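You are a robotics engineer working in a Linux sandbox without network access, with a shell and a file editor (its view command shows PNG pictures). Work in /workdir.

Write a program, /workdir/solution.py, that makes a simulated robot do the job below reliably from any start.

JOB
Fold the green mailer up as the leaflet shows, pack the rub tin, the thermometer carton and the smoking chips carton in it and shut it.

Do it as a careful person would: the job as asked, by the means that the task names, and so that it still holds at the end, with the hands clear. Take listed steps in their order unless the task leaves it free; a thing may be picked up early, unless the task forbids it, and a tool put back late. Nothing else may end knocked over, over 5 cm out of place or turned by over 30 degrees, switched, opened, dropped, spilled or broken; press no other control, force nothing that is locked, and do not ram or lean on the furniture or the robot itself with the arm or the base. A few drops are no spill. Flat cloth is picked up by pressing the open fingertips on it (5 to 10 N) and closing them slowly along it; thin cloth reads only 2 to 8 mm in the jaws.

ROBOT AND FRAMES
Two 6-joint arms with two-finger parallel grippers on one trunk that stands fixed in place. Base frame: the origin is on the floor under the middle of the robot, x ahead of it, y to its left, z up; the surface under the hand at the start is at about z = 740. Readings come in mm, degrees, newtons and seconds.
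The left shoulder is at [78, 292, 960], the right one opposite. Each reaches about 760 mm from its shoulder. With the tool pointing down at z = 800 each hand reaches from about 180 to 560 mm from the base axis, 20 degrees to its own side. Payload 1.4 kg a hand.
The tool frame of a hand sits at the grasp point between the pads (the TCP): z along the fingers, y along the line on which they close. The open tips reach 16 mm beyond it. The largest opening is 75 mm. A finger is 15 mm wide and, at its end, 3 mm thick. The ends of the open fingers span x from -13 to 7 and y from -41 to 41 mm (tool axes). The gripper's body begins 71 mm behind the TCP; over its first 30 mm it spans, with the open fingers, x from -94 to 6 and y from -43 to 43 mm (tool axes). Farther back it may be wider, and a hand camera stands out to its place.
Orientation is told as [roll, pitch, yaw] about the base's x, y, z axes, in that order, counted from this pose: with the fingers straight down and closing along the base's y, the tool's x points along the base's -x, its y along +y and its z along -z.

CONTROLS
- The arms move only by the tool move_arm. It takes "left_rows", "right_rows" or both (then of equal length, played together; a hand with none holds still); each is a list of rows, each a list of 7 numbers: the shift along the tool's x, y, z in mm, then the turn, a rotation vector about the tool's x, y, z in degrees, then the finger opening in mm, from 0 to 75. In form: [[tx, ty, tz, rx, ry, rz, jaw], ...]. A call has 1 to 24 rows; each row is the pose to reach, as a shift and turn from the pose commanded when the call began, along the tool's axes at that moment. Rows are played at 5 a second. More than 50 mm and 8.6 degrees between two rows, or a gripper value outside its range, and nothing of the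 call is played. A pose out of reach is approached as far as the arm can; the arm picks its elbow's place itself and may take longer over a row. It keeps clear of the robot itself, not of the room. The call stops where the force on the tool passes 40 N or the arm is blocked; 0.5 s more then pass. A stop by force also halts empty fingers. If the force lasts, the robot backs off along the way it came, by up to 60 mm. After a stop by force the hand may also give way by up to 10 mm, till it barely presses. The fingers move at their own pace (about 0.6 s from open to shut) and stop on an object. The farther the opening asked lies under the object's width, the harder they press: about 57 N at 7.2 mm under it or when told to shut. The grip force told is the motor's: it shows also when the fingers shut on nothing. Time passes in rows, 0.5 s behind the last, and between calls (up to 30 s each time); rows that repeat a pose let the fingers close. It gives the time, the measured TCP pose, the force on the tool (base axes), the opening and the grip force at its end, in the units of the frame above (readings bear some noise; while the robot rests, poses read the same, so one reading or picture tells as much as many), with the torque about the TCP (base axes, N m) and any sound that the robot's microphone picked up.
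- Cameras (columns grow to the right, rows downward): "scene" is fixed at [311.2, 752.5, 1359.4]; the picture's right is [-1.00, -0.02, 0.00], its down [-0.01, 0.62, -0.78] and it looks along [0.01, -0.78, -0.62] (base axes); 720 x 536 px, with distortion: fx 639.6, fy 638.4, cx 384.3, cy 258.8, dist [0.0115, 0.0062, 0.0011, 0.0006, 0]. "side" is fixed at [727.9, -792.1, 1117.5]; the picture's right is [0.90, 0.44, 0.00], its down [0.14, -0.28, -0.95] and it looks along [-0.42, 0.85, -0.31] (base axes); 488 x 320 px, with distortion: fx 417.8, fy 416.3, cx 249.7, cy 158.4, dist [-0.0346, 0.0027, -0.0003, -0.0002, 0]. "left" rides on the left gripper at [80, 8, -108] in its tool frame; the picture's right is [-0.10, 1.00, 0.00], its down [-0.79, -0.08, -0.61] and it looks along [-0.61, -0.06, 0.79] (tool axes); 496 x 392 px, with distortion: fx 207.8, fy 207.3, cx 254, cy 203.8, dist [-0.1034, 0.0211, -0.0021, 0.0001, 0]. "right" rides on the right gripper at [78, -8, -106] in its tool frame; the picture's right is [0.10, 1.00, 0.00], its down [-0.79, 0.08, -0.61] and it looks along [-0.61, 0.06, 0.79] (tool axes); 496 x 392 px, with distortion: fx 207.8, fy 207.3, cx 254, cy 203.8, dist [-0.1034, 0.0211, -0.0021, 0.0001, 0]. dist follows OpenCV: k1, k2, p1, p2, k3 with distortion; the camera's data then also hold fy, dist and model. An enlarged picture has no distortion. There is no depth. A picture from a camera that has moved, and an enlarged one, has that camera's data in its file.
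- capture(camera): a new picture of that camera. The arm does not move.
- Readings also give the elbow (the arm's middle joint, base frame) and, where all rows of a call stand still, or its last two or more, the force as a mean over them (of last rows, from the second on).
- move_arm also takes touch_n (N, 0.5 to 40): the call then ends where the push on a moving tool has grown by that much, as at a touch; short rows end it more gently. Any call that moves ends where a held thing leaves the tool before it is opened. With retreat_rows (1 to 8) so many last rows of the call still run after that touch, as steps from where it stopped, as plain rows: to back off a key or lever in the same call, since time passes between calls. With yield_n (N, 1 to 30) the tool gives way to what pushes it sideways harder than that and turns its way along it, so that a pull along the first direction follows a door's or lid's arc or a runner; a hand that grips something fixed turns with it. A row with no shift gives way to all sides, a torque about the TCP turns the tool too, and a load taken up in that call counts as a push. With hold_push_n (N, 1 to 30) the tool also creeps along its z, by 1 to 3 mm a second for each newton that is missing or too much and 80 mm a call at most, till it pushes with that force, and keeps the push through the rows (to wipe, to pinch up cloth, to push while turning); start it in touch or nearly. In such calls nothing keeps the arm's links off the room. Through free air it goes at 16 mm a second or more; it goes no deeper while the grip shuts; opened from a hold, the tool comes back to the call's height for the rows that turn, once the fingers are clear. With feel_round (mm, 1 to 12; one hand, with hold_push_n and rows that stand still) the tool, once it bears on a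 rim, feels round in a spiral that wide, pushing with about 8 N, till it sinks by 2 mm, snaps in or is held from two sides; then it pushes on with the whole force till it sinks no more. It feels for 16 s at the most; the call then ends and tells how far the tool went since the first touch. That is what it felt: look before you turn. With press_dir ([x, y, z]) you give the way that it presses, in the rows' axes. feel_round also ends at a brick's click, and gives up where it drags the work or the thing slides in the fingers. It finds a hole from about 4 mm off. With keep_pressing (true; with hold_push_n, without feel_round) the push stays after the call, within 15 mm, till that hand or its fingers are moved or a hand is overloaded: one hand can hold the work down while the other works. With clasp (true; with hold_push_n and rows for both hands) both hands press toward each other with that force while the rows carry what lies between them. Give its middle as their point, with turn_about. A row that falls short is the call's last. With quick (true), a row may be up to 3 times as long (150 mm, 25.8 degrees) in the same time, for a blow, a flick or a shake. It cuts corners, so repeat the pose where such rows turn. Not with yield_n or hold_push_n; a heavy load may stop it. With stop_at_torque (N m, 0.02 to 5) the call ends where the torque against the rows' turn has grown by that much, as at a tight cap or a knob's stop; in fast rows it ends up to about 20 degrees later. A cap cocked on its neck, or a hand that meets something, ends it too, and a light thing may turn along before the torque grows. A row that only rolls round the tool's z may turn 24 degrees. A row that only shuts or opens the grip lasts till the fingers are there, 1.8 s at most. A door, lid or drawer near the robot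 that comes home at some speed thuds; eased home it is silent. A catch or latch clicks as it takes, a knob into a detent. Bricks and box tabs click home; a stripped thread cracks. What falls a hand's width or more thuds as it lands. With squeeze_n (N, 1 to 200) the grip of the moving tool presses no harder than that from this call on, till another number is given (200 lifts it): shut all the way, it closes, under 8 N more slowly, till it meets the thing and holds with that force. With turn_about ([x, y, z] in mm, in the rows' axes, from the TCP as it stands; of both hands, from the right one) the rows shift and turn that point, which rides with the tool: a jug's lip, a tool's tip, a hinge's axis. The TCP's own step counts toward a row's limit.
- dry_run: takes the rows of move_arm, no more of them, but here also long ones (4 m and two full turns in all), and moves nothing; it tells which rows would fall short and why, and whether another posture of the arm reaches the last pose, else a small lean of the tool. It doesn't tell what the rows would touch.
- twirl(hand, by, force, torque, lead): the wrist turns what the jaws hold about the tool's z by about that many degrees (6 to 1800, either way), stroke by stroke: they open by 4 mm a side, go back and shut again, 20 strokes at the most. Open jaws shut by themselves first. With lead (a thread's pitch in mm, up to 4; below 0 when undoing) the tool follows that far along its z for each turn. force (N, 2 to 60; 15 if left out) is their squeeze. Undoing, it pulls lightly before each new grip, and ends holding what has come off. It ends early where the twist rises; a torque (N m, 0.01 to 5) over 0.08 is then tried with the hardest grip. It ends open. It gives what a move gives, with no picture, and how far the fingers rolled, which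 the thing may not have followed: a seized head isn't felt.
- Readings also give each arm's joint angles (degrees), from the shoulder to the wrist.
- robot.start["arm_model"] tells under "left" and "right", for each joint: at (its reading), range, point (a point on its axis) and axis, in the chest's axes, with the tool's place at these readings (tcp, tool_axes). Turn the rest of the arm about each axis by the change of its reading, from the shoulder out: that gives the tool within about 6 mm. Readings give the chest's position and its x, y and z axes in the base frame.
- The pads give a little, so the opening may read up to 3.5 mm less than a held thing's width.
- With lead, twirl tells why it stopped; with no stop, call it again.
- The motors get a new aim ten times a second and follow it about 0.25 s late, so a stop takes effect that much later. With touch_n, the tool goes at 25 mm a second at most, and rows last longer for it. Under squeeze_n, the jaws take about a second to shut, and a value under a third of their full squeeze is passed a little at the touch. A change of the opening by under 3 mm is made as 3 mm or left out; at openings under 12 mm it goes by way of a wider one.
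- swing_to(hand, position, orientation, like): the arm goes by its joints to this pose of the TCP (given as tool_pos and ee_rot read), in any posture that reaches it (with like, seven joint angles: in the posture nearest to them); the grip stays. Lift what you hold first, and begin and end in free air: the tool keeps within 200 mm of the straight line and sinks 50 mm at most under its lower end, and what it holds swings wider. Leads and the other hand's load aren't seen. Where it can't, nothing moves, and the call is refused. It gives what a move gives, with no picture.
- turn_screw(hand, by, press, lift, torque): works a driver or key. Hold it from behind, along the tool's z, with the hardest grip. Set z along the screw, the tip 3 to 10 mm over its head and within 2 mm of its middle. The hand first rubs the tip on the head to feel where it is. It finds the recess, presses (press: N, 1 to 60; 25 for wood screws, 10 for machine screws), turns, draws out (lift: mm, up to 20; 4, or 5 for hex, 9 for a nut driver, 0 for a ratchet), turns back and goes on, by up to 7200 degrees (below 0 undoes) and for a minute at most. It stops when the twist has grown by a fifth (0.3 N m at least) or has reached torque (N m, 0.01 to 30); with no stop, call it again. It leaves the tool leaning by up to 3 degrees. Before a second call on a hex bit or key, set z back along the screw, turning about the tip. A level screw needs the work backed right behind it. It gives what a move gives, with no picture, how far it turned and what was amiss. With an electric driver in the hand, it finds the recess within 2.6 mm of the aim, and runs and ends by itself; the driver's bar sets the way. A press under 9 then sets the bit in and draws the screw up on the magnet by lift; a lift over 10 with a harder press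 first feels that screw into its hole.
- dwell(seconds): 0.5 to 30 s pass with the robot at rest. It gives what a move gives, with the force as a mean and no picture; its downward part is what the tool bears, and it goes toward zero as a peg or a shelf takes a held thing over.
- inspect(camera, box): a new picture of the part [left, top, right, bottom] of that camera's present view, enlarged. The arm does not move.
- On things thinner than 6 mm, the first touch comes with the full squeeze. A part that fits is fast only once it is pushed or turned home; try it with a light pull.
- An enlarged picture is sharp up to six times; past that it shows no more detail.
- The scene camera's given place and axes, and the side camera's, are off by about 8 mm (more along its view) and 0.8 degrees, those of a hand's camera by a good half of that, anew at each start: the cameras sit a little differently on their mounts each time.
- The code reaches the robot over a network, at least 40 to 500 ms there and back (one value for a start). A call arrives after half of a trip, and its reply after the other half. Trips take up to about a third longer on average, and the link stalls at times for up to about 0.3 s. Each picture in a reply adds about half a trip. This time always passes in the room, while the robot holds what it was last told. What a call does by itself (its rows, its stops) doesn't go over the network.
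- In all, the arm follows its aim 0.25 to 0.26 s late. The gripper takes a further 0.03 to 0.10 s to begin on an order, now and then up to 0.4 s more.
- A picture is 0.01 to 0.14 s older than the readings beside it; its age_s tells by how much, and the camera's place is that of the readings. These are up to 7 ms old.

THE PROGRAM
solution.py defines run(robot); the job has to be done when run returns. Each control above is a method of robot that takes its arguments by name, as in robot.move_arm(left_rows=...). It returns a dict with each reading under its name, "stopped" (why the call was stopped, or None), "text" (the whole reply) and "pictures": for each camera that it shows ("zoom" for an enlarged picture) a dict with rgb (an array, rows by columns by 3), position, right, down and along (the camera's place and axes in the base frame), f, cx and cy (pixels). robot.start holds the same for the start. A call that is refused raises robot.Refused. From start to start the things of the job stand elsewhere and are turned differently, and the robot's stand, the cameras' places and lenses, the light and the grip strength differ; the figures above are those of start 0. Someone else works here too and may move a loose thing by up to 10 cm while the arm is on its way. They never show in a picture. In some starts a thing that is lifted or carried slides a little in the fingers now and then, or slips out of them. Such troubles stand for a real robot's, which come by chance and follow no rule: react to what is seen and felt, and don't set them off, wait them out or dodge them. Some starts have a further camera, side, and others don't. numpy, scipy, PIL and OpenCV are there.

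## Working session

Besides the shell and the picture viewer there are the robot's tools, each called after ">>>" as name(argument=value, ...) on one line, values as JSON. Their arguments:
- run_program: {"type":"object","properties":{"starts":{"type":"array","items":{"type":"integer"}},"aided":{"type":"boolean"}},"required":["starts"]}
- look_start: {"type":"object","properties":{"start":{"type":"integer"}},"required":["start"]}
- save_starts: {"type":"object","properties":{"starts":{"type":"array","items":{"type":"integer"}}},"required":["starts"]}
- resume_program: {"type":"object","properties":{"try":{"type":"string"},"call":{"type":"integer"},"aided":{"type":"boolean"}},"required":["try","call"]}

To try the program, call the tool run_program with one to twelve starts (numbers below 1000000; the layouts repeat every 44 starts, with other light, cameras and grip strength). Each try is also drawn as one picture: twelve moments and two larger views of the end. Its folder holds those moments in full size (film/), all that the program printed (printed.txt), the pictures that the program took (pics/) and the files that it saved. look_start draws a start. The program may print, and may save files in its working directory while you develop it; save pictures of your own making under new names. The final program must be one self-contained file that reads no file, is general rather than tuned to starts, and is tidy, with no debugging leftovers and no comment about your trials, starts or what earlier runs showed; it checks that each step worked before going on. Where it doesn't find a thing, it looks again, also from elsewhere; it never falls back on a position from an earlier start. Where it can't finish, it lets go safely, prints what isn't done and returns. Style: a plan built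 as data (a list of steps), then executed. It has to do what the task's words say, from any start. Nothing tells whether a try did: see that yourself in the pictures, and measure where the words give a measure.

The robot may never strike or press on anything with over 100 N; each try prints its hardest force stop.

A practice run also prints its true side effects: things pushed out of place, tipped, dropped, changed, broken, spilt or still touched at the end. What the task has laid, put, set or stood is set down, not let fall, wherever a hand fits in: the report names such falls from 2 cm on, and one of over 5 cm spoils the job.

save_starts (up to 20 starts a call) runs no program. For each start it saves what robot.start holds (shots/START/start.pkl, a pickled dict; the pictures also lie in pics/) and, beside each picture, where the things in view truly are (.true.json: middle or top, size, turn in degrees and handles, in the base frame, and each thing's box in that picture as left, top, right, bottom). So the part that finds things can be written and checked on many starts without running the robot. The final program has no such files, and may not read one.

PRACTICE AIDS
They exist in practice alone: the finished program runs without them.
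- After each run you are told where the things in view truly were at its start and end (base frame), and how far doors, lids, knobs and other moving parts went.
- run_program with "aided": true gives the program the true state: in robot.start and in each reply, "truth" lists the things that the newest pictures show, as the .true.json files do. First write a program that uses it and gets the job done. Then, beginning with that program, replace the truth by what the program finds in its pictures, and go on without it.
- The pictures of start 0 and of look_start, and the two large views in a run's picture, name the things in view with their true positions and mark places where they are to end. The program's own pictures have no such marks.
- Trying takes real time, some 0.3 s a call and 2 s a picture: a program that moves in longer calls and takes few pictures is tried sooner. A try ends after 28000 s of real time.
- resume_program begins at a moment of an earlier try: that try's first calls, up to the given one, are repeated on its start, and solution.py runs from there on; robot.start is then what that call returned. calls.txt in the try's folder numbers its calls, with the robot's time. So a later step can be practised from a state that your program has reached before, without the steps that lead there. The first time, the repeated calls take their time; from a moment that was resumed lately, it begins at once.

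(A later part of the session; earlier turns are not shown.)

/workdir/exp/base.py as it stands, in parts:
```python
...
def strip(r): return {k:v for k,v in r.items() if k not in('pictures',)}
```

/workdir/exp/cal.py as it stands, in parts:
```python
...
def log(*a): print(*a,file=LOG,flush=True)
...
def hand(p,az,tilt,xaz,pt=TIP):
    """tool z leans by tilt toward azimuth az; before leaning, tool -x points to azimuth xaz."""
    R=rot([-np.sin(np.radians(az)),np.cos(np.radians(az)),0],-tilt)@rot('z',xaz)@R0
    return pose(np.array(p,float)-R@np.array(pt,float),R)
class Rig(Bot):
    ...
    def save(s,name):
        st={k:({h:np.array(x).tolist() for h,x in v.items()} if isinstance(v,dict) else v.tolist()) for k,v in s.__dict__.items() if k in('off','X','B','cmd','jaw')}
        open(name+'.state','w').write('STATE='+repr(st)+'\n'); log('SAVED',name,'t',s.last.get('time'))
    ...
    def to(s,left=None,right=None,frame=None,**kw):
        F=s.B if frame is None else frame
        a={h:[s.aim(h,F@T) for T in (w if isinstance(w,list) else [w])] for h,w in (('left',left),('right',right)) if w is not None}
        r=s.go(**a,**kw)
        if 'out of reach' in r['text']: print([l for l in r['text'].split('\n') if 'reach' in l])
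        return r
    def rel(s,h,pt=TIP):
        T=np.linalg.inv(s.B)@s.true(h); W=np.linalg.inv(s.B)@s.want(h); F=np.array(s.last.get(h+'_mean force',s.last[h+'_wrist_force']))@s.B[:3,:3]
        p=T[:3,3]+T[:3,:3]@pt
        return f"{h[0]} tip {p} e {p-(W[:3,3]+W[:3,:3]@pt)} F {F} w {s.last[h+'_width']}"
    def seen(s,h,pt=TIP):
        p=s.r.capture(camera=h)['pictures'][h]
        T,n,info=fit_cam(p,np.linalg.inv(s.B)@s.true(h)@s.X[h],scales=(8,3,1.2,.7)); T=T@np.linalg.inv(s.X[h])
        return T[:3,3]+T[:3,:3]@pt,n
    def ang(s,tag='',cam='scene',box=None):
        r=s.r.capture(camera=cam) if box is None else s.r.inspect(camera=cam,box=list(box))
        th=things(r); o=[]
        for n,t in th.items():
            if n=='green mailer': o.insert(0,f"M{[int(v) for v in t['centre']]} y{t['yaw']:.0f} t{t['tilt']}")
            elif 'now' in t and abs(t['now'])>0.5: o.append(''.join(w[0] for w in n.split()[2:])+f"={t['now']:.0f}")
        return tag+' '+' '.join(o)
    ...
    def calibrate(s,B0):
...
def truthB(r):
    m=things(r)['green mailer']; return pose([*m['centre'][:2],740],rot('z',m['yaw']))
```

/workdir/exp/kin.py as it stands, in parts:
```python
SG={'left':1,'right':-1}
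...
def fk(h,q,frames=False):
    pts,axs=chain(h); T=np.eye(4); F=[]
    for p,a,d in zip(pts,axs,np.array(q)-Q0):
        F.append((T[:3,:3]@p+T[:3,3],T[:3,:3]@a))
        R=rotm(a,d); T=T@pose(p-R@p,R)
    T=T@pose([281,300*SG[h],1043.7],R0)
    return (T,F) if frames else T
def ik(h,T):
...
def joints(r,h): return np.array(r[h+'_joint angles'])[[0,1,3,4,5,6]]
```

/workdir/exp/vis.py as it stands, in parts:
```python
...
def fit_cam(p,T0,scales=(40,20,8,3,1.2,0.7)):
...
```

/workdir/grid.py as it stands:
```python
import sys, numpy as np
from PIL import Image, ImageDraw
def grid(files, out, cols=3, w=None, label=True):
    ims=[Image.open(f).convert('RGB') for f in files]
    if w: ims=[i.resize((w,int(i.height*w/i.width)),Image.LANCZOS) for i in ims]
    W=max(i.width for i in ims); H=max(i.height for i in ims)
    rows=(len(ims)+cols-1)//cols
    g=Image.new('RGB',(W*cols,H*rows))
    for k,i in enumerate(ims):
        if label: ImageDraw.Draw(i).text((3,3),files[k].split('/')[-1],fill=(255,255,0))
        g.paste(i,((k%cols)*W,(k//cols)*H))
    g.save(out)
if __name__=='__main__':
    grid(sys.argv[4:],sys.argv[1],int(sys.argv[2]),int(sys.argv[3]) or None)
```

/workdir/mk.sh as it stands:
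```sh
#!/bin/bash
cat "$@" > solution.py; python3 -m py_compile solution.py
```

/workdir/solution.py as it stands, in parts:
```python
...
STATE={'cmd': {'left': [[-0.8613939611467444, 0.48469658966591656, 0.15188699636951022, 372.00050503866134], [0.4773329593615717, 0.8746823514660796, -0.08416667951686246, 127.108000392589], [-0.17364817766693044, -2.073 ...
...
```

>>> resume_program(try="008_start16", call=12, aided=true)

```text
start 16: the program ran to its end; ended at 35 s after 19 calls; force stops 0; side effects: gift mailer is still touched; picture: runs/010_start16/film.png
truly, at the start (base frame, mm): green mailer middle [384.0, 6.0, 741.0], turned -92.0 degrees; rub tin middle [377.0, 312.0, 748.0], turned 58.0 degrees; green mailer inside top [388.0, 6.0, 743.0], turned -92.0 degrees; thermometer carton middle [599.0, -280.0, 748.0], turned 98.0 degrees; smoking chips carton middle [612.0, 310.0, 748.0], turned -140.0 degrees; green mailer left wall top middle [391.0, 174.0, 741.0], turned to -0.0 degrees (shut 90.0, open 0.0); green mailer left outer wall middle [389.0, 135.0, 741.0], turned to -0.0 degrees (shut 90.0, open 0.0); green mailer left inner wall middle [393.0, 212.0, 741.0], turned to -0.0 degrees (shut 90.0, open 0.0); green mailer left front ear middle [303.0, 123.0, 741.0], turned to -0.0 degrees (shut 90.0, open 0.0); green mailer right front ear middle [294.0, -103.0, 741.0], turned to -0.0 degrees (shut 90.0, open 0.0); green mailer left back ear middle [474.0, 116.0, 741.0], turned to 0.0 degrees (shut 90.0, open 0.0); green mailer front wall middle [297.0, 10.0, 741.0], turned to 0.0 degrees (shut 90.0, open 0.0); green mailer right outer wall middle [379.0, -122.0, 741.0], turned to -0.0 degrees (shut 90.0, open 0.0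); green mailer right wall top middle [377.0, -161.0, 741.0], turned to -0.0 degrees (shut 90.0, open 0.0); green mailer back wall middle [471.0, 3.0, 741.0], turned to -0.0 degrees (shut 90.0, open 0.0); green mailer right inner wall middle [376.0, -199.0, 741.0], turned to -0.0 degrees (shut 90.0, open 0.0)
truly, at the end (base frame, mm): green mailer middle [388.0, 3.0, 741.0], turned -92.0 degrees; rub tin middle [377.0, 312.0, 748.0], turned 58.0 degrees; green mailer inside top [392.0, 3.0, 743.0], turned -92.0 degrees; thermometer carton middle [599.0, -280.0, 748.0], turned 98.0 degrees; smoking chips carton middle [612.0, 310.0, 748.0], turned -140.0 degrees; green mailer back wall middle [475.0, 0.0, 741.0], turned to 0.0 degrees (shut 90.0, open 0.0); green mailer left back ear middle [478.0, 113.0, 742.0], turned to 0.0 degrees (shut 90.0, open 0.0); green mailer front wall middle [302.0, 6.0, 742.0], turned to 0.0 degrees (shut 90.0, open 0.0); green mailer left outer wall middle [393.0, 132.0, 742.0], turned to 0.0 degrees (shut 90.0, open 0.0); green mailer right front ear middle [299.0, -107.0, 742.0], turned to 0.0 degrees (shut 90.0, open 0.0); green mailer left wall top middle [394.0, 171.0, 742.0], turned to -0.0 degrees (shut 90.0, open 0.0); green mailer left front ear middle [307.0, 118.0, 742.0], turned to 0.0 degrees (shut 90.0, open 0.0); green mailer lid middle [561.0, -3.0, 741.0], turned to -0.0 degrees (shut 90.0, open 0.0); green mailer left lid wing middle [564.0, 105.0, 742.0], turned to 0.0 degrees (shut 90.0, open 0.0); green mailer left inner wall middle [395.0, 208.0, 742.0], turned to -0.0 degrees (shut 90.0, open 0.0); green mailer right outer wall middle [384.0, -126.0, 742.0], turned to -0.0 degrees (shut 90.0, open 0.0)
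truly, parts that move: green mailer left wall top turns from 90 (shut) to 0 (open) degrees: -0 at the start, -0 to -0 on the way, -0 at the end; green mailer left outer wall turns from 90 (shut) to 0 (open) degrees: -0 at the start, -0 to -0 on the way, 0 at the end; green mailer left inner wall turns from 90 (shut) to 0 (open) degrees: -0 at the start, -0 to -0 on the way, -0 at the end; green mailer left front ear turns from 90 (shut) to 0 (open) degrees: -0 at the start, -0 to -0 on the way, 0 at the end; green mailer right front ear turns from 90 (shut) to 0 (open) degrees: -0 at the start, -0 to -0 on the way, 0 at the end; green mailer left back ear turns from 90 (shut) to 0 (open) degrees: 0 at the start, 0 to 0 on the way, 0 at the end; green mailer front wall turns from 90 (shut) to 0 (open) degrees: 0 at the start, 0 to 0 on the way, 0 at the end; green mailer right outer wall turns from 90 (shut) to 0 (open) degrees: -0 at the start, -0 to -0 on the way, -0 at the end
```

```bash
cd /workdir; d=$(ls -d runs/* | tail -1); cat $d/log.txt;  python3 grid.py v/a.png 4 400 $(ls $d/pics/*right.png | tail -8); tail -1 $d/calls.txt
```

```text
l tip [-39.4  39.8  10.3] e [ 5.6  4.8 25.3] F [-2.6 -2.5  8.9] w 0.0
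r tip [  38.4 -131.5    7.8] e [-1.6 -0.   5.8] F [ 2.  -1.   4.5] w 39.9 (array([  37.7, -133.4,    3.2]), 656)
r tip [  39.1 -128.7    7.6] e [ -0.9 -13.2   5.6] F [ 0.2 -8.7  8.9] w 40.0  M[387, 4, 741] y-92 t0
10 r tip [  41.7 -119.1   10.1] e [ 1.7 -4.6 -5. ] F [-0.7 -0.1 -2.1] w 40.0  M[388, 3, 741] y-92 t0
20 r tip [  40.2 -114.3   22.7] e [ 0.2 -2.7 -3.2] F [ 0.1 -0.5 -1. ] w 40.0  M[388, 3, 741] y-92 t0
30 r tip [  40.5 -110.2   31.8] e [ 0.5 -3.3 -4.2] F [ 0.3 -0.4 -1.5] w 40.0  M[388, 3, 741] y-92 t0
40 r tip [  41.6 -103.5   41.2] e [ 1.6 -3.  -3.9] F [ 0.1 -0.4 -1.4] w 40.0  M[388, 3, 741] y-92 t0
free r tip [  41.5 -116.9   56.8] e [ 1.5 -0.3 -1.9] F [-1.6  0.9 -1.2] w 40.0  M[388, 3, 741] y-92 t0
 M[388, 3, 741] y-92 t0
SAVED c t 35.2
31 35.2 s capture
```

```bash
cd /workdir; cat > exp/e5.py <<'E'
def run(robot):
    b=Rig(robot,STATE)
    H=lambda z: hand([-45,35,z],10,25,60)
    b.to(left=H(40),jaw=0); b.to(left=H(3),hold=2); b.to(left=H(-35),hold=2); log(b.rel('left'))
    PT=np.array([0.5,21,16])
    def S(a,r,t=25,dz=0): return hand([40,-51.5-r*np.cos(np.radians(a)),6+dz+r*np.sin(np.radians(a))],90,t,180,PT)
    b.to(right=S(0,80,dz=40),jaw=40)
    b.to(right=S(0,80,dz=-2),hold=3); log(b.rel('right',PT),b.seen('right',PT))
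    b.to(right=S(0,55,dz=-2),hold=3,step=3); log(b.rel('right',PT),b.seen('right',PT),b.ang(cam='right'))
    for a in (10,20,30,40,50):
        b.to(right=S(a,55),hold=2,step=3); log(a,b.rel('right',PT),b.ang(cam='right'))
    b.to(right=S(45,90),hold=4,step=3); log('free',b.rel('right',PT),b.ang(cam='right'))
    b.last=robot.dwell(seconds=3); log(b.ang(cam='right'))
    b.save('c')
E
./mk.sh exp/base.py exp/kin.py exp/vis.py exp/cal.py runs/008_start16/a.state exp/e5.py
```

```text
(no output)
```

>>> resume_program(try="008_start16", call=12, aided=true)

```text
start 16: the program ran to its end; ended at 40 s after 23 calls; force stops 0; side effects: gift mailer is still touched; picture: runs/011_start16/film.png
truly, at the start (base frame, mm): green mailer middle [384.0, 6.0, 741.0], turned -92.0 degrees; rub tin middle [377.0, 312.0, 748.0], turned 58.0 degrees; green mailer inside top [388.0, 6.0, 743.0], turned -92.0 degrees; thermometer carton middle [599.0, -280.0, 748.0], turned 98.0 degrees; smoking chips carton middle [612.0, 310.0, 748.0], turned -140.0 degrees; green mailer left wall top middle [391.0, 174.0, 741.0], turned to -0.0 degrees (shut 90.0, open 0.0); green mailer left outer wall middle [389.0, 135.0, 741.0], turned to -0.0 degrees (shut 90.0, open 0.0); green mailer left inner wall middle [393.0, 212.0, 741.0], turned to -0.0 degrees (shut 90.0, open 0.0); green mailer left front ear middle [303.0, 123.0, 741.0], turned to -0.0 degrees (shut 90.0, open 0.0); green mailer right front ear middle [294.0, -103.0, 741.0], turned to -0.0 degrees (shut 90.0, open 0.0); green mailer left back ear middle [474.0, 116.0, 741.0], turned to 0.0 degrees (shut 90.0, open 0.0); green mailer front wall middle [297.0, 10.0, 741.0], turned to 0.0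 degrees (shut 90.0, open 0.0); green mailer right outer wall middle [379.0, -122.0, 741.0], turned to -0.0 degrees (shut 90.0, open 0.0); green mailer right wall top middle [377.0, -161.0, 741.0], turned to -0.0 degrees (shut 90.0, open 0.0); green mailer back wall middle [471.0, 3.0, 741.0], turned to -0.0 degrees (shut 90.0, open 0.0); green mailer right inner wall middle [376.0, -199.0, 741.0], turned to -0.0 degrees (shut 90.0, open 0.0)
truly, at the end (base frame, mm): green mailer middle [389.0, 3.0, 741.0], turned -91.0 degrees; rub tin middle [377.0, 312.0, 748.0], turned 58.0 degrees; green mailer inside top [393.0, 3.0, 743.0], turned -91.0 degrees; thermometer carton middle [599.0, -280.0, 748.0], turned 98.0 degrees; smoking chips carton middle [612.0, 310.0, 748.0], turned -140.0 degrees; green mailer back wall middle [476.0, 2.0, 742.0], turned to 0.0 degrees (shut 90.0, open 0.0); green mailer left back ear middle [476.0, 115.0, 742.0], turned to 0.0 degrees (shut 90.0, open 0.0); green mailer left outer wall middle [390.0, 132.0, 742.0], turned to 0.0 degrees (shut 90.0, open 0.0); green mailer front wall middle [302.0, 4.0, 742.0], turned to -0.0 degrees (shut 90.0, open 0.0); green mailer right front ear middle [302.0, -108.0, 742.0], turned to 0.0 degrees (shut 90.0, open 0.0); green mailer left wall top middle [391.0, 171.0, 742.0], turned to -0.0 degrees (shut 90.0, open 0.0); green mailer left front ear middle [305.0, 117.0, 742.0], turned to 0.0 degrees (shut 90.0, open 0.0); green mailer lid middle [561.0, 1.0, 742.0], turned to -0.0 degrees (shut 90.0, open 0.0); green mailer left lid wing middle [562.0, 109.0, 742.0], turned to 0.0 degrees (shut 90.0, open 0.0); green mailer left inner wall middle [391.0, 209.0, 742.0], turned to -0.0 degrees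 (shut 90.0, open 0.0); green mailer right outer wall middle [387.0, -126.0, 742.0], turned to 0.0 degrees (shut 90.0, open 0.0)
truly, parts that move: green mailer left wall top turns from 90 (shut) to 0 (open) degrees: -0 at the start, -0 to -0 on the way, -0 at the end; green mailer left outer wall turns from 90 (shut) to 0 (open) degrees: -0 at the start, -0 to -0 on the way, 0 at the end; green mailer left inner wall turns from 90 (shut) to 0 (open) degrees: -0 at the start, -0 to -0 on the way, -0 at the end; green mailer left front ear turns from 90 (shut) to 0 (open) degrees: -0 at the start, -0 to -0 on the way, 0 at the end; green mailer right front ear turns from 90 (shut) to 0 (open) degrees: -0 at the start, -0 to -0 on the way, 0 at the end; green mailer left back ear turns from 90 (shut) to 0 (open) degrees: 0 at the start, 0 to 0 on the way, 0 at the end; green mailer front wall turns from 90 (shut) to 0 (open) degrees: 0 at the start, 0 to 0 on the way, -0 at the end; green mailer right outer wall turns from 90 (shut) to 0 (open) degrees: -0 at the start, -0 to -0 on the way, 0 at the end
```

```bash
cd /workdir; d=$(ls -d runs/* | tail -1); cat $d/log.txt;  python3 grid.py v/a.png 4 400 $(ls $d/pics/*right.png | tail -8); tail -1 $d/calls.txt
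```

```text
l tip [-42.5  36.8   8.5] e [ 2.5  1.8 43.5] F [-6.9 -6.4 20. ] w 0.0
r tip [  38.9 -132.1    7.3] e [-1.1 -0.6  3.3] F [ 0.5 -1.1  4. ] w 39.9 (array([  40.3, -132.1,    3.3]), 647)
r tip [  40.1 -126.9    6.8] e [  0.1 -20.4   2.8] F [ 0.9 -7.4  6.9] w 40.3 (array([  40. , -129. ,    3.4]), 546)  M[384, 6, 741] y-92 t0
10 r tip [  42.9 -111.3   11.7] e [ 2.9 -5.7 -3.9] F [ 0.7 -0.9 -1.1] w 40.0  M[389, 4, 741] y-91 t0
20 r tip [  40.5 -107.3   21.2] e [ 0.5 -4.1 -3.6] F [-0.5 -0.2 -1.2] w 40.0  M[389, 4, 741] y-91 t0
30 r tip [  41.2 -103.1   29.9] e [ 1.2 -3.9 -3.6] F [-0.3 -0.1 -1.7] w 40.0  M[389, 3, 741] y-91 t0
40 r tip [ 40.8 -98.2  37.8] e [ 0.8 -4.6 -3.5] F [ 0.4 -0.6 -1.6] w 40.0  M[389, 3, 741] y-91 t0
50 r tip [ 41.6 -90.   45. ] e [ 1.6 -3.1 -3.1] F [ 0.4 -0.5 -1.1] w 40.0  M[389, 3, 741] y-91 t0
free r tip [  39.8 -115.3   67.1] e [-0.2 -0.1 -2.6] F [-1.9  1.1 -1.2] w 40.0  M[389, 3, 741] y-91 t0
 M[389, 3, 741] y-91 t0
SAVED c t 39.6
35 39.7 s capture
```

```bash
cd /workdir
cat > exp/e6.py <<'E'
def run(robot):
    b=Rig(robot); b.calibrate(truthB(robot.start)); data=[]
    def rec(tag):
        for h in SG:
            p=robot.capture(camera=h)['pictures'][h]
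            data.append(dict(h=h,tag=tag,qc=ik(h,b.cmd[h]),r=strip(b.last),pic=p))
    for k,(x,y,az,tilt,xaz) in enumerate([(175,-85,100,5,110),(175,90,150,35,120),(160,-85,90,30,170),(170,-85,170,45,90),(175,85,80,35,50)]):
        def P(d): return dict(right=hand(np.array([x,y,0])+d,az,tilt,xaz),left=hand(np.array([-x,y,0])+d*np.array([-1,1,1]),180-az,tilt,180-xaz))
        b.to(**P([0,0,70]),jaw=0,hold=3,step=45); rec((k,'air'))
        b.to(**P([0,0,14]),hold=3); rec((k,'air'))
        for d in ([0,0,2],[0,0,-6],[0,0,-25],[10,0,-25],[-10,0,-25],[0,10,-25],[0,-12,-25],[0,-12,-45]):
            b.to(**P(d),hold=4,step=8); rec((k,d))
        b.to(**P([0,0,70]),hold=3); rec((k,'air'))
    pickle.dump((b.off,b.X,b.B,strip(robot.start),data),open('press.pkl','wb'))
E
./mk.sh exp/base.py exp/kin.py exp/vis.py exp/cal.py exp/e6.py
```

```text
(no output)
```

>>> run_program(starts=[0,11], aided=true)

```text
start 0: the program crashed; ended at 97 s after 111 calls; force stops 0; side effects: none; picture: runs/012_start0/film.png
truly, at the start (base frame, mm): green mailer middle [237.0, -20.0, 741.0], turned -95.0 degrees; rub tin middle [345.0, 331.0, 748.0], turned 16.0 degrees; green mailer inside top [241.0, -20.0, 743.0], turned -95.0 degrees; thermometer carton middle [254.0, -349.0, 748.0], turned 124.0 degrees; smoking chips carton middle [482.0, 179.0, 748.0], turned 145.0 degrees; green mailer right back ear middle [313.0, -140.0, 741.0], turned to 0.0 degrees (shut 90.0, open 0.0); green mailer right outer wall middle [226.0, -148.0, 741.0], turned to -0.0 degrees (shut 90.0, open 0.0); green mailer right wall top middle [223.0, -187.0, 741.0], turned to -0.0 degrees (shut 90.0, open 0.0); green mailer right lid wing middle [399.0, -142.0, 741.0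], turned to 0.0 degrees (shut 90.0, open 0.0); green mailer left inner wall middle [255.0, 185.0, 741.0], turned to -0.0 degrees (shut 90.0, open 0.0); green mailer left wall top middle [252.0, 147.0, 741.0], turned to -0.0 degrees (shut 90.0, open 0.0); green mailer back wall middle [324.0, -27.0, 741.0], turned to -0.0 degrees (shut 90.0, open 0.0); green mailer right inner wall middle [219.0, -225.0, 741.0], turned to -0.0 degrees (shut 90.0, open 0.0); green mailer left outer wall middle [248.0, 109.0, 741.0], turned to -0.0 degrees (shut 90.0, open 0.0); green mailer left back ear middle [332.0, 85.0, 741.0], turned to 0.0 degrees (shut 90.0, open 0.0); green mailer lid middle [409.0, -35.0, 741.0], turned to -0.0 degrees (shut 90.0, open 0.0)
truly, at the end (base frame, mm): green mailer middle [237.0, -20.0, 741.0], turned -95.0 degrees; rub tin middle [345.0, 331.0, 748.0], turned 16.0 degrees; green mailer inside top [241.0, -20.0, 743.0], turned -95.0 degrees; thermometer carton middle [254.0, -349.0, 748.0], turned 124.0 degrees; smoking chips carton middle [482.0, 179.0, 748.0], turned 145.0 degrees; green mailer right outer wall middle [226.0, -148.0, 741.0], turned to -0.0 degrees (shut 90.0, open 0.0); green mailer right wall top middle [223.0, -187.0, 741.0], turned to -0.0 degrees (shut 90.0, open 0.0); green mailer right front ear middle [142.0, -125.0, 741.0], turned to -0.0 degrees (shut 90.0, open 0.0); green mailer right inner wall middle [219.0, -225.0, 741.0], turned to -0.0 degrees (shut 90.0, open 0.0); green mailer left front ear middle [162.0, 100.0, 741.0], turned to -0.0 degrees (shut 90.0, open 0.0); green mailer left outer wall middle [248.0, 109.0, 741.0], turned to -0.0 degrees (shut 90.0, open 0.0); green mailer left wall top middle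 [252.0, 147.0, 741.0], turned to -0.0 degrees (shut 90.0, open 0.0); green mailer right back ear middle [313.0, -140.0, 741.0], turned to 0.0 degrees (shut 90.0, open 0.0); green mailer left inner wall middle [255.0, 185.0, 741.0], turned to -0.0 degrees (shut 90.0, open 0.0); green mailer front wall middle [151.0, -12.0, 741.0], turned to -0.0 degrees (shut 90.0, open 0.0); green mailer left back ear middle [332.0, 85.0, 741.0], turned to 0.0 degrees (shut 90.0, open 0.0)
truly, parts that move: green mailer right back ear turns from 90 (shut) to 0 (open) degrees: 0 at the start, 0 to 0 on the way, 0 at the end; green mailer right outer wall turns from 90 (shut) to 0 (open) degrees: -0 at the start, -0 to -0 on the way, -0 at the end; green mailer right wall top turns from 90 (shut) to 0 (open) degrees: -0 at the start, -0 to -0 on the way, -0 at the end; green mailer right lid wing turns from 90 (shut) to 0 (open) degrees: 0 at the start, 0 to 0 on the way, 0 at the end; green mailer left inner wall turns from 90 (shut) to 0 (open) degrees: -0 at the start, -0 to -0 on the way, -0 at the end; green mailer left wall top turns from 90 (shut) to 0 (open) degrees: -0 at the start, -0 to -0 on the way, -0 at the end; green mailer back wall turns from 90 (shut) to 0 (open) degrees: -0 at the start, -0 to -0 on the way, -0 at the end; green mailer right inner wall turns from 90 (shut) to 0 (open) degrees: -0 at the start, -0 to -0 on the way, -0 at the end
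each, approached as far as the arm can: row 1 (row 1: the arm would meet the robot's body; short by 5.0 mm and 0.0 degrees)", "right hand out of reach, approached as far as the arm can: row 1 (row 1: the arm would meet the robot's body; short by 5.0 mm and 0.0 degrees)"]
["left hand out of reach, approached as far as the arm can: row 1 (row 1: the arm would meet the robot's body; short by 4.0 mm and 0.0 degrees)", "right hand out of reach, approached as far as the arm can: row 1 (row 1: the arm would meet the robot's body; short by 8.0 mm and 0.0 degrees)"]
["left hand out of reach, approached as far as the arm can: row 1 (row 1: the arm would meet the robot's body; short by 6.0 mm and 0.0 degrees)", "right hand out of reach, approached as far as the arm can: row 1 (row 1: the arm would meet the robot's body; short by 6.0 mm and 0.0 degrees)"]
["left hand out of reach, approached as far as the arm can: row 2 (row 2: the arm would meet the robot's body; short by 5.0 mm and 0.0 degrees)"]
["left hand out of reach, approached as far as the arm can: row 3 (row 3: the arm would meet the robot's body; short by 9.0 mm and 0.0 degrees)", "right hand out of reach, approached as far as the arm can: row 3 (row 3: the arm would meet the robot's body; short by 10.0 mm and 0.0 degrees)"]
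["left hand out of reach, approached as far as the arm can: row 1 (row 1: the arm would meet the robot's body; short by 7.0 mm and 0.0 degrees)", "right hand out of reach, approached as far as the arm can: row 1 (row 1: the arm would meet the robot's body; short by 6.0 mm and 0.0 degrees)"]
Traceback (most recent call last):
  File "solution.py", line 270, in run
    b.to(**P([0,0,70]),jaw=0,hold=3,step=45); rec((k,'air'))
    ~~~~^^^^^^^^^^^^^^^^^^^^^^^^^^^^^^^^^^^^
  File "solution.py", line 205, in to
    a={h:[s.aim(h,F@T) for T in (w if isinstance(w,list) else [w])] for h,w in (('left',left),('right',right)) if w is not None}
          ~~~~~^^^^^^^
  File "solution.py", line 200, in aim
    if (q<LIM[:,0]+1).any() or (q>LIM[:,1]-1).any(): raise RuntimeError(f'{h} limit {T[:3,3]} {q}')
                                                     ^^^^^^^^^^^^^^^^^^^^^^^^^^^^^^^^^^^^^^^^^^^^^^
RuntimeError: right limit [ 132.7 -190.6  821.4] [ -5.4 -31.5 177.6  22.7  46.9   4.6]

start 11: the program crashed; ended at 64 s after 111 calls; force stops 0; side effects: none; picture: runs/012_start11/film.png
truly, at the start (base frame, mm): green mailer middle [235.0, 30.0, 741.0], turned -94.0 degrees; rub tin middle [406.0, 345.0, 748.0], turned -54.0 degrees; green mailer inside top [239.0, 29.0, 743.0], turned -94.0 degrees; thermometer carton middle [414.0, -285.0, 748.0], turned 56.0 degrees; smoking chips carton middle [439.0, 199.0, 748.0], turned 132.0 degrees; green mailer right back ear middle [312.0, -89.0, 741.0], turned to 0.0 degrees (shut 90.0, open 0.0); green mailer right outer wall middle [226.0, -99.0, 741.0], turned to -0.0 degrees (shut 90.0, open 0.0); green mailer right wall top middle [223.0, -138.0, 741.0], turned to -0.0 degrees (shut 90.0, open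 0.0); green mailer back wall middle [322.0, 23.0, 741.0], turned to -0.0 degrees (shut 90.0, open 0.0); green mailer right inner wall middle [220.0, -176.0, 741.0], turned to -0.0 degrees (shut 90.0, open 0.0); green mailer right front ear middle [141.0, -76.0, 741.0], turned to -0.0 degrees (shut 90.0, open 0.0); green mailer right lid wing middle [398.0, -91.0, 741.0], turned to 0.0 degrees (shut 90.0, open 0.0); green mailer front wall middle [149.0, 36.0, 741.0], turned to -0.0 degrees (shut 90.0, open 0.0); green mailer lid middle [407.0, 17.0, 741.0], turned to -0.0 degrees (shut 90.0, open 0.0); green mailer left inner wall middle [251.0, 235.0, 741.0], turned to -0.0 degrees (shut 90.0, open 0.0); green mailer left wall top middle [248.0, 197.0, 741.0], turned to -0.0 degrees (shut 90.0, open 0.0)
truly, at the end (base frame, mm): green mailer middle [235.0, 30.0, 741.0], turned -94.0 degrees; rub tin middle [406.0, 345.0, 748.0], turned -54.0 degrees; green mailer inside top [239.0, 29.0, 743.0], turned -94.0 degrees; thermometer carton middle [414.0, -285.0, 748.0], turned 56.0 degrees; smoking chips carton middle [439.0, 199.0, 748.0], turned 132.0 degrees; green mailer right outer wall middle [226.0, -99.0, 741.0], turned to -0.0 degrees (shut 90.0, open 0.0); green mailer right wall top middle [223.0, -138.0, 741.0], turned to -0.0 degrees (shut 90.0, open 0.0); green mailer right inner wall middle [220.0, -176.0, 741.0], turned to -0.0 degrees (shut 90.0, open 0.0); green mailer left outer wall middle [245.0, 158.0, 741.0], turned to -0.0 degrees (shut 90.0, open 0.0); green mailer left front ear middle [159.0, 148.0, 741.0], turned to -0.0 degrees (shut 90.0, open 0.0); green mailer right back ear middle [312.0, -89.0, 741.0], turned to 0.0 degrees (shut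 90.0, open 0.0); green mailer right front ear middle [141.0, -76.0, 741.0], turned to -0.0 degrees (shut 90.0, open 0.0); green mailer left wall top middle [248.0, 197.0, 741.0], turned to -0.0 degrees (shut 90.0, open 0.0); green mailer left inner wall middle [251.0, 235.0, 741.0], turned to -0.0 degrees (shut 90.0, open 0.0); green mailer left back ear middle [329.0, 135.0, 741.0], turned to 0.0 degrees (shut 90.0, open 0.0); green mailer front wall middle [149.0, 36.0, 741.0], turned to -0.0 degrees (shut 90.0, open 0.0)
truly, parts that move: green mailer right back ear turns from 90 (shut) to 0 (open) degrees: 0 at the start, 0 to 0 on the way, 0 at the end; green mailer right outer wall turns from 90 (shut) to 0 (open) degrees: -0 at the start, -0 to -0 on the way, -0 at the end; green mailer right wall top turns from 90 (shut) to 0 (open) degrees: -0 at the start, -0 to -0 on the way, -0 at the end; green mailer back wall turns from 90 (shut) to 0 (open) degrees: -0 at the start, -0 to -0 on the way, -0 at the end; green mailer right inner wall turns from 90 (shut) to 0 (open) degrees: -0 at the start, -0 to -0 on the way, -0 at the end; green mailer right front ear turns from 90 (shut) to 0 (open) degrees: -0 at the start, -0 to -0 on the way, -0 at the end; green mailer right lid wing turns from 90 (shut) to 0 (open) degrees: 0 at the start, 0 to 0 on the way, 0 at the end; green mailer front wall turns from 90 (shut) to 0 (open) degrees: -0 at the start, -0 to -0 on the way, -0 at the end
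reach, approached as far as the arm can: row 1 (row 1: the arm would meet the robot's body; short by 6.0 mm and 0.0 degrees)"]
["left hand out of reach, approached as far as the arm can: row 1 (row 1: the arm would meet the robot's body; short by 4.0 mm and 0.0 degrees)", "right hand out of reach, approached as far as the arm can: row 1 (row 1: the arm would meet the robot's body; short by 8.0 mm and 0.0 degrees)"]
["left hand out of reach, approached as far as the arm can: row 1 (row 1: the arm would meet the robot's body; short by 7.0 mm and 0.0 degrees)", "right hand out of reach, approached as far as the arm can: row 1 (row 1: the arm would meet the robot's body; short by 6.0 mm and 0.0 degrees)"]
["left hand out of reach, approached as far as the arm can: row 2 (row 2: the arm would meet the robot's body; short by 6.0 mm and 0.0 degrees)"]
["left hand out of reach, approached as far as the arm can: row 3 (row 3: the arm would meet the robot's body; short by 5.0 mm and 0.0 degrees)", "right hand out of reach, approached as far as the arm can: row 3 (row 3: the arm would meet the robot's body; short by 9.0 mm and 0.0 degrees)"]
["left hand out of reach, approached as far as the arm can: row 2 (row 2: the arm would meet the robot's body; short by 4.0 mm and 0.0 degrees)"]
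["left hand out of reach, approached as far as the arm can: row 1 (row 1: the arm would meet the robot's body; short by 7.0 mm and 0.0 degrees)", "right hand out of reach, approached as far as the arm can: row 1 (row 1: the arm would meet the robot's body; short by 7.0 mm and 0.0 degrees)"]
Traceback (most recent call last):
  File "solution.py", line 270, in run
    b.to(**P([0,0,70]),jaw=0,hold=3,step=45); rec((k,'air'))
    ~~~~^^^^^^^^^^^^^^^^^^^^^^^^^^^^^^^^^^^^
  File "solution.py", line 205, in to
    a={h:[s.aim(h,F@T) for T in (w if isinstance(w,list) else [w])] for h,w in (('left',left),('right',right)) if w is not None}
          ~~~~~^^^^^^^
  File "solution.py", line 200, in aim
    if (q<LIM[:,0]+1).any() or (q>LIM[:,1]-1).any(): raise RuntimeError(f'{h} limit {T[:3,3]} {q}')
                                                     ^^^^^^^^^^^^^^^^^^^^^^^^^^^^^^^^^^^^^^^^^^^^^^
RuntimeError: right limit [ 136.9 -145.7  821.4] [ 24.1 -36.2 181.5   1.3  57.2  41.5]
```

>>> run_program(starts=[60], aided=true)

```text
start 60: the program ran to its end; ended at 194 s after 177 calls; force stops 7, the hardest at 60 N; side effects: none; picture: runs/013_start60/film.png
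truly, at the start (base frame, mm): green mailer middle [384.0, 6.0, 741.0], turned -92.0 degrees; rub tin middle [377.0, 312.0, 748.0], turned 58.0 degrees; green mailer inside top [388.0, 6.0, 743.0], turned -92.0 degrees; thermometer carton middle [599.0, -280.0, 748.0], turned 98.0 degrees; smoking chips carton middle [612.0, 310.0, 748.0], turned -140.0 degrees; green mailer left wall top middle [391.0, 174.0, 741.0], turned to -0.0 degrees (shut 90.0, open 0.0); green mailer left inner wall middle [393.0, 212.0, 741.0], turned to -0.0 degrees (shut 90.0, open 0.0); green mailer left outer wall middle [389.0, 135.0, 741.0], turned to -0.0 degrees (shut 90.0, open 0.0); green mailer left front ear middle [303.0, 123.0, 741.0], turned to -0.0 degrees (shut 90.0, open 0.0); green mailer right front ear middle [294.0, -103.0, 741.0], turned to -0.0 degrees (shut 90.0, open 0.0); green mailer left back ear middle [474.0, 116.0, 741.0], turned to 0.0 degrees (shut 90.0, open 0.0); green mailer front wall middle [297.0, 10.0, 741.0], turned to 0.0 degrees (shut 90.0, open 0.0); green mailer right outer wall middle [379.0, -122.0, 741.0], turned to -0.0 degrees (shut 90.0, open 0.0); green mailer right wall top middle [377.0, -161.0, 741.0], turned to -0.0 degrees (shut 90.0, open 0.0); green mailer right inner wall middle [376.0, -199.0, 741.0], turned to -0.0 degrees (shut 90.0, open 0.0); green mailer back wall middle [471.0, 3.0, 741.0], turned to -0.0 degrees (shut 90.0, open 0.0)
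truly, at the end (base frame, mm): green mailer middle [384.0, 6.0, 741.0], turned -92.0 degrees; rub tin middle [377.0, 312.0, 748.0], turned 58.0 degrees; green mailer inside top [388.0, 6.0, 743.0], turned -92.0 degrees; thermometer carton middle [599.0, -280.0, 748.0], turned 98.0 degrees; smoking chips carton middle [612.0, 310.0, 748.0], turned -140.0 degrees; green mailer left back ear middle [474.0, 116.0, 741.0], turned to 0.0 degrees (shut 90.0, open 0.0); green mailer right back ear middle [465.0, -110.0, 741.0], turned to 0.0 degrees (shut 90.0, open 0.0); green mailer left wall top middle [391.0, 174.0, 741.0], turned to -0.0 degrees (shut 90.0, open 0.0); green mailer right wall top middle [377.0, -161.0, 741.0], turned to -0.0 degrees (shut 90.0, open 0.0); green mailer left inner wall middle [393.0, 212.0, 741.0], turned to -0.0 degrees (shut 90.0, open 0.0); green mailer right inner wall middle [376.0, -199.0, 741.0], turned to -0.0 degrees (shut 90.0, open 0.0); green mailer left outer wall middle [389.0, 135.0, 741.0], turned to -0.0 degrees (shut 90.0, open 0.0); green mailer right outer wall middle [379.0, -122.0, 741.0], turned to -0.0 degrees (shut 90.0, open 0.0); green mailer left lid wing middle [560.0, 107.0, 741.0], turned to 0.0 degrees (shut 90.0, open 0.0); green mailer right lid wing middle [551.0, -109.0, 741.0], turned to 0.0 degrees (shut 90.0, open 0.0); green mailer left front ear middle [303.0, 123.0, 741.0], turned to -0.0 degrees (shut 90.0, open 0.0)
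truly, parts that move: green mailer left wall top turns from 90 (shut) to 0 (open) degrees: -0 at the start, -0 to -0 on the way, -0 at the end; green mailer left inner wall turns from 90 (shut) to 0 (open) degrees: -0 at the start, -0 to -0 on the way, -0 at the end; green mailer left outer wall turns from 90 (shut) to 0 (open) degrees: -0 at the start, -0 to -0 on the way, -0 at the end; green mailer left front ear turns from 90 (shut) to 0 (open) degrees: -0 at the start, -0 to -0 on the way, -0 at the end; green mailer right front ear turns from 90 (shut) to 0 (open) degrees: -0 at the start, -0 to -0 on the way, -0 at the end; green mailer left back ear turns from 90 (shut) to 0 (open) degrees: 0 at the start, 0 to 0 on the way, 0 at the end; green mailer front wall turns from 90 (shut) to 0 (open) degrees: 0 at the start, 0 to 0 on the way, 0 at the end; green mailer right outer wall turns from 90 (shut) to 0 (open) degrees: -0 at the start, -0 to -0 on the way, -0 at the end
STOP stopped in row 4 (right hand): the force on the tool passed its limit at 46 N (the readings are from after the stop); the commanded pose is now the measured one
STOP stopped in row 3 (left hand): the force on the tool passed its limit at 51 N (the readings are from after the stop); the commanded pose is now the measured one
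STOP stopped in row 5 (left hand): the force on the tool passed its limit at 58 N (the readings are from after the stop); the commanded pose is now the measured one
STOP stopped in row 6 (left hand): the force on the tool passed its limit at 48 N (the readings are from after the stop); the commanded pose is now the measured one
STOP stopped in row 5 (left hand): the force on the tool passed its limit at 60 N (the readings are from after the stop); the commanded pose is now the measured one
STOP stopped in row 2 (left hand): the force on the tool passed its limit at 50 N (the readings are from after the stop); the commanded pose is now the measured one
STOP stopped in row 5 (left hand): the force on the tool passed its limit at 40 N (the readings are from after the stop); the commanded pose is now the measured one
["right hand out of reach, approached as far as the arm can: row 1 (row 1: the arm would meet the robot's body; short by 4.0 mm and 0.0 degrees)"]
```

```bash
cd /workdir
cat > tmp10.py <<'E'
import sys
for f in ('base','kin','vis'): exec(open(f'exp/{f}.py').read())
np.set_printoptions(precision=2)
off,X,B,st,data=pickle.load(open(sys.argv[1]+'/press.pkl','rb'))
def jac(h,q):
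    T,F=fk(h,q,True); return np.array([np.r_[np.cross(a,T[:3,3]-p)/1000,a] for p,a in F]).T
for h in SG:
    D=[d for d in data if d['h']==h]; A=[];Tq=[]
    for d in D:
        q=joints(d['r'],h); w=np.r_[d['r'].get(h+'_mean force',d['r'][h+'_wrist_force']),d['r'][h+'_ft_torque']]
        d['q']=q; d['tau']=jac(h,q).T@w; d['w']=w; A.append(np.radians(q-d['qc'])); Tq.append(d['tau'])
        d['T'],d['n'],info=fit_cam(d['pic'],np.linalg.inv(B)@fk(h,q+off[h])@X[h],scales=(20,8,3,1.2,.7)); d['A']=info and info['A']
    A=np.array(A);Tq=np.array(Tq)
    for j in range(6):
        k=np.linalg.lstsq(np.c_[A[:,j],np.ones(len(A))],Tq[:,j],rcond=None)[0]; print(h,j,k,'res',np.std(Tq[:,j]-A[:,j]*k[0]-k[1]).round(3),'range',np.std(Tq[:,j]).round(2))
    if h=='right':
      for d in D[:33]:
        T=d['T']@np.linalg.inv(X[h]); K=np.linalg.inv(B)@fk(h,d['q']+off[h])
        P=np.array([[x,y,16,1] for x in(-5.5,6.5) for y in(-2,2)]).T
        print(d['tag'],d['n'],'low',(T@P)[2].min().round(1),'seen',(T@P)[:3].mean(1),'kin-seen',(K@P-T@P)[:3].mean(1),'F',d['w'][:3]@B[:3,:3])
for d in data: del d['pic']
pickle.dump((off,X,B,st,data),open('press_fit.pkl','wb'))
E
python3 tmp10.py $(ls -d runs/* | tail -1)
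```

```text
left 0 [62.72 -0.13] res 0.623 range 0.97
left 1 [45.55 -0.84] res 1.521 range 2.45
left 2 [54.82 -0.04] res 0.57 range 0.91
left 3 [10.73  0.17] res 0.357 range 0.58
left 4 [10.98 -0.04] res 0.242 range 0.63
left 5 [7.31 0.03] res 0.076 range 0.16
right 0 [67.33 -0.06] res 0.689 range 1.11
right 1 [41.81 -0.86] res 1.711 range 2.47
right 2 [41.29 -0.08] res 0.655 range 0.87
right 3 [7.72 0.18] res 0.463 range 0.6
right 4 [10.07 -0.05] res 0.259 range 0.61
right 5 [7.34 0.02] res 0.077 range 0.16
(0, 'air') 582 low 68.3 seen [170.75 -83.16  68.89] kin-seen [ 1.59  0.15 -0.44] F [-1.71  1.52 -0.69]
(0, 'air') 597 low 16.6 seen [172.66 -84.95  17.12] kin-seen [ 0.86 -0.4  -0.18] F [-0.25  0.09  1.19]
(0, [0, 0, 2]) 579 low 3.5 seen [172.59 -84.66   4.09] kin-seen [ 0.87 -0.74 -0.13] F [-0.96 -0.03  0.81]
(0, [0, 0, -6]) 575 low 1.7 seen [172.48 -84.5    2.24] kin-seen [ 0.58 -0.26 -0.25] F [ 0.75 -1.94  7.79]
(0, [0, 0, -25]) 573 low 1.6 seen [172.48 -84.48   2.12] kin-seen [ 0.54 -0.35 -0.52] F [ 1.9  -3.65 25.62]
(0, [10, 0, -25]) 579 low 1.7 seen [172.54 -84.51   2.2 ] kin-seen [ 1.65  0.36 -0.82] F [-1.74 -0.9  25.54]
(0, [-10, 0, -25]) 579 low 1.6 seen [172.43 -84.51   2.06] kin-seen [-0.85 -1.62 -0.89] F [ 3.94 -1.49 24.41]
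(0, [0, 10, -25]) 572 low 1.7 seen [172.46 -84.44   1.93] kin-seen [ 1.02  0.22 -0.74] F [ 0.2  -3.51 24.1 ]
(0, [0, -12, -25]) 573 low 1.6 seen [172.51 -84.52   2.29] kin-seen [-0.52 -1.23 -0.65] F [ 1.99  1.51 25.65]
(0, [0, -12, -45]) 557 low 1.8 seen [174.01 -83.03   2.46] kin-seen [ 2.55 -6.72  0.4 ] F [ 0.23 -0.69  0.6 ]
(0, 'air') 569 low 63.1 seen [173.37 -85.25  63.67] kin-seen [ 1.32  0.29 -0.47] F [-0.33 -0.58 -1.39]
(1, 'air') 509 low 64.1 seen [175.38  86.98  67.78] kin-seen [-1.26 -0.08 -0.62] F [ 0.24 -3.08  0.53]
(1, 'air') 439 low 11.6 seen [174.45  92.22  15.3 ] kin-seen [-1.25  0.03  0.3 ] F [ 0.12 -0.64  1.3 ]
(1, [0, 0, 2]) 389 low 1.7 seen [174.5   92.2    5.36] kin-seen [-1.59  0.    0.33] F [ 0.7  -2.02  3.88]
(1, [0, 0, -6]) 382 low 1.6 seen [174.57  92.23   5.34] kin-seen [-2.96 -0.48 -0.03] F [ 1.98 -4.21  8.22]
(1, [0, 0, -25]) 356 low 1.5 seen [174.95  92.46   5.33] kin-seen [-3.44  0.04 -1.13] F [  8.19 -10.18  19.71]
(1, [10, 0, -25]) 338 low 1.6 seen [175.15  92.42   5.49] kin-seen [-2.54  0.06 -1.07] F [ 3.98 -6.09 16.36]
(1, [-10, 0, -25]) 381 low 1.5 seen [174.95  92.75   5.28] kin-seen [-4.13 -0.1  -1.09] F [12.1  -9.13 21.94]
(1, [0, 10, -25]) 379 low 1.5 seen [174.79  92.88   5.21] kin-seen [-3.28  0.04 -1.21] F [  7.04 -10.27  19.66]
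(1, [0, -12, -25]) 346 low 1.5 seen [174.87  92.46   5.5 ] kin-seen [-3.08 -0.58 -1.42] F [ 8.01 -4.31 18.17]
(1, [0, -12, -45]) 345 low 1.5 seen [175.16  92.55   5.5 ] kin-seen [-3.31 -0.34 -2.23] F [ 12.32 -11.78  30.08]
(1, 'air') 505 low 60.6 seen [177.37  91.4   64.3 ] kin-seen [-3.72 -0.35 -0.35] F [ 0.39 -0.23 -1.13]
(2, 'air') 656 low 64.7 seen [156.39 -82.13  66.27] kin-seen [-0.38  0.04  0.37] F [-0.59  1.42 -0.71]
(2, 'air') 553 low 9.9 seen [155.96 -82.66  11.5 ] kin-seen [-0.83 -1.42  0.88] F [-0.07  0.17  1.29]
(2, [0, 0, 2]) 557 low 2.1 seen [156.84 -83.45   3.7 ] kin-seen [ 0.4  -0.66  0.51] F [ 0.4  -3.27  8.49]
(2, [0, 0, -6]) 555 low 2.0 seen [156.72 -83.53   3.54] kin-seen [-0.49 -0.28  0.07] F [  0.15 -10.89  20.75]
(2, [0, 0, -25]) 555 low 2.0 seen [160.45 -83.35   3.31] kin-seen [-0.46 -0.75  1.27] F [-2.16  1.1  -0.8 ]
(2, [10, 0, -25]) 550 low 2.3 seen [161.65 -82.79   3.68] kin-seen [ 3.24 -0.44  1.78] F [-0.39 -0.12 -0.4 ]
(2, [-10, 0, -25]) 552 low 2.0 seen [163.25 -82.69   3.17] kin-seen [ 0.27 -0.46  1.56] F [-2.44 -1.22  0.6 ]
(2, [0, 10, -25]) 547 low 2.9 seen [164.72 -81.28   4.05] kin-seen [ 2.76 -1.2   1.93] F [-0.73 -1.44  1.8 ]
(2, [0, -12, -25]) 530 low 1.5 seen [164.56 -81.41   2.82] kin-seen [-0.35 -1.38 -0.76] F [ -0.   -12.8   29.07]
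(2, [0, -12, -45]) 520 low 1.9 seen [168.2  -81.81   3.23] kin-seen [ 0.34 -0.54  1.94] F [-0.76 -0.94  1.  ]
(2, 'air') 642 low 62.3 seen [158.35 -86.2   63.86] kin-seen [0.84 0.83 0.1 ] F [ 0.05 -0.39 -1.81]
```

```bash
cd /workdir; cat > tmp11.py <<'E'
for f in ('base','kin','vis'): exec(open(f'exp/{f}.py').read())
np.set_printoptions(precision=2)
off,X,B,st,data=pickle.load(open('press_fit.pkl','rb'))
for h in SG:
    D=[d for d in data if d['h']==h]
    A=np.array([np.radians(d['q']-d['qc']) for d in D]); Tq=np.array([d['tau'] for d in D]); ok=np.array([not d['r']['stopped'] for d in D])
    for j in range(6):
        s=least_squares(lambda k:Tq[ok,j]-A[ok,j]*k[0]-k[1],[50,0],loss='cauchy',f_scale=.05); print(h,j,s.x,np.median(np.abs(s.fun)).round(3))
    if h=='right':
        for d,a,t in list(zip(D,A,Tq))[:22]: print(d['tag'],np.degrees(a),t)
print([d['r']['text'].split('\n')[0] for d in data if d['r']['stopped']][:1])
E
python3 tmp11.py
```

```text
left 0 [61.61 -0.01] 0.273
left 1 [44.26  0.11] 1.52
left 2 [64.93 -0.04] 0.381
left 3 [7.43 0.14] 0.29
left 4 [10.09 -0.06] 0.138
left 5 [7.4  0.05] 0.04
right 0 [64.6   0.04] 0.126
right 1 [35.96  0.09] 1.436
right 2 [12.51 -0.15] 0.373
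right 3 [5.64 0.31] 0.351
right 4 [ 9.62 -0.09] 0.118
right 5 [7.46 0.01] 0.049
(0, 'air') [ 0.2   0.61 -0.41 -0.42 -0.19 -0.48] [ 0.18 -0.18 -0.79 -0.61 -0.12  0.03]
(0, 'air') [ 0.2  -0.68  0.08  0.29 -0.19 -0.18] [ 0.08 -0.31 -0.23  0.01 -0.07 -0.03]
(0, [0, 0, 2]) [ 0.2  -0.45  0.05  0.19 -0.19 -0.08] [ 0.23 -0.28 -0.3  -0.07 -0.15  0.03]
(0, [0, 0, -6]) [ 0.2  -1.54 -0.24  1.46 -0.19 -0.08] [ 0.11 -1.58 -0.16  0.67 -0.08 -0.01]
(0, [0, 0, -25]) [ 0.1  -4.65 -1.46  6.49 -0.39 -0.18] [ 0.11 -5.56 -1.44  1.82 -0.23 -0.04]
(0, [10, 0, -25]) [ 0.44 -4.27 -2.22  6.42 -2.05  0.36] [ 0.48 -6.22 -3.13  0.92 -0.53  0.15]
(0, [-10, 0, -25]) [-0.68 -4.36 -1.43  7.43  0.28 -0.96] [-0.67 -5.4  -1.52  1.74  0.28 -0.16]
(0, [0, 10, -25]) [ 0.36 -4.18 -1.5   7.99 -1.31  0.08] [ 0.44 -5.39 -1.55  1.74 -0.44  0.07]
(0, [0, -12, -25]) [-0.62 -4.42 -2.4   5.77 -0.09 -1.1 ] [-0.62 -6.38 -3.38  0.68  0.24 -0.17]
(0, [0, -12, -45]) [ 0.    0.    0.02  0.04 -0.05 -0.09] [ 0.02  0.05  0.29  0.24 -0.02  0.03]
(0, 'air') [ 0.    0.41  1.29 -2.32 -0.09 -0.08] [ 0.15  0.37  0.35  0.02 -0.06  0.03]
(1, 'air') [ 0.11 -0.5   1.85 -2.02 -0.05  0.66] [ 0.28  0.29  1.05  0.72 -0.13  0.14]
(1, 'air') [ 0.11 -0.38  0.71 -1.6  -0.05  0.56] [ 0.04 -0.36 -0.01  0.1  -0.07  0.03]
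(1, [0, 0, 2]) [ 0.11 -0.62  0.53 -1.08 -0.15  0.56] [ 0.04 -1.13 -0.04  0.26 -0.19  0.02]
(1, [0, 0, -6]) [ 0.01 -1.69  0.42  0.11 -0.85  0.66] [-0.18 -2.36 -0.05  0.56 -0.36  0.09]
(1, [0, 0, -25]) [-1.09 -3.81 -0.24  3.18 -3.55  1.26] [-1.75 -5.56  0.14  1.46 -0.65  0.11]
(1, [10, 0, -25]) [-0.36 -3.32 -0.62  2.63 -4.57  2.11] [-0.7  -4.98 -0.8   0.8  -0.94  0.31]
(1, [-10, 0, -25]) [-2.6  -3.83 -0.08  3.66 -4.24  1.53] [-3.47 -6.49 -0.47  1.31 -0.36  0.07]
(1, [0, 10, -25]) [-1.14 -4.1   0.38  4.54 -4.05  2.22] [-1.34 -5.44  0.26  1.72 -0.9   0.29]
(1, [0, -12, -25]) [-1.61 -2.98 -1.17  1.43 -3.99  1.63] [-2.53 -5.98 -1.74  0.25 -0.37  0.1 ]
(1, [0, -12, -45]) [-2.21 -6.04 -0.89  4.1  -5.49  1.83] [-3.19 -9.05 -1.14  1.27 -1.07  0.28]
(1, 'air') [-0.49  0.9   0.85 -2.32 -1.55  0.36] [-0.13  0.49  0.4   0.12  0.06  0.  ]
['time: 46.3']
```

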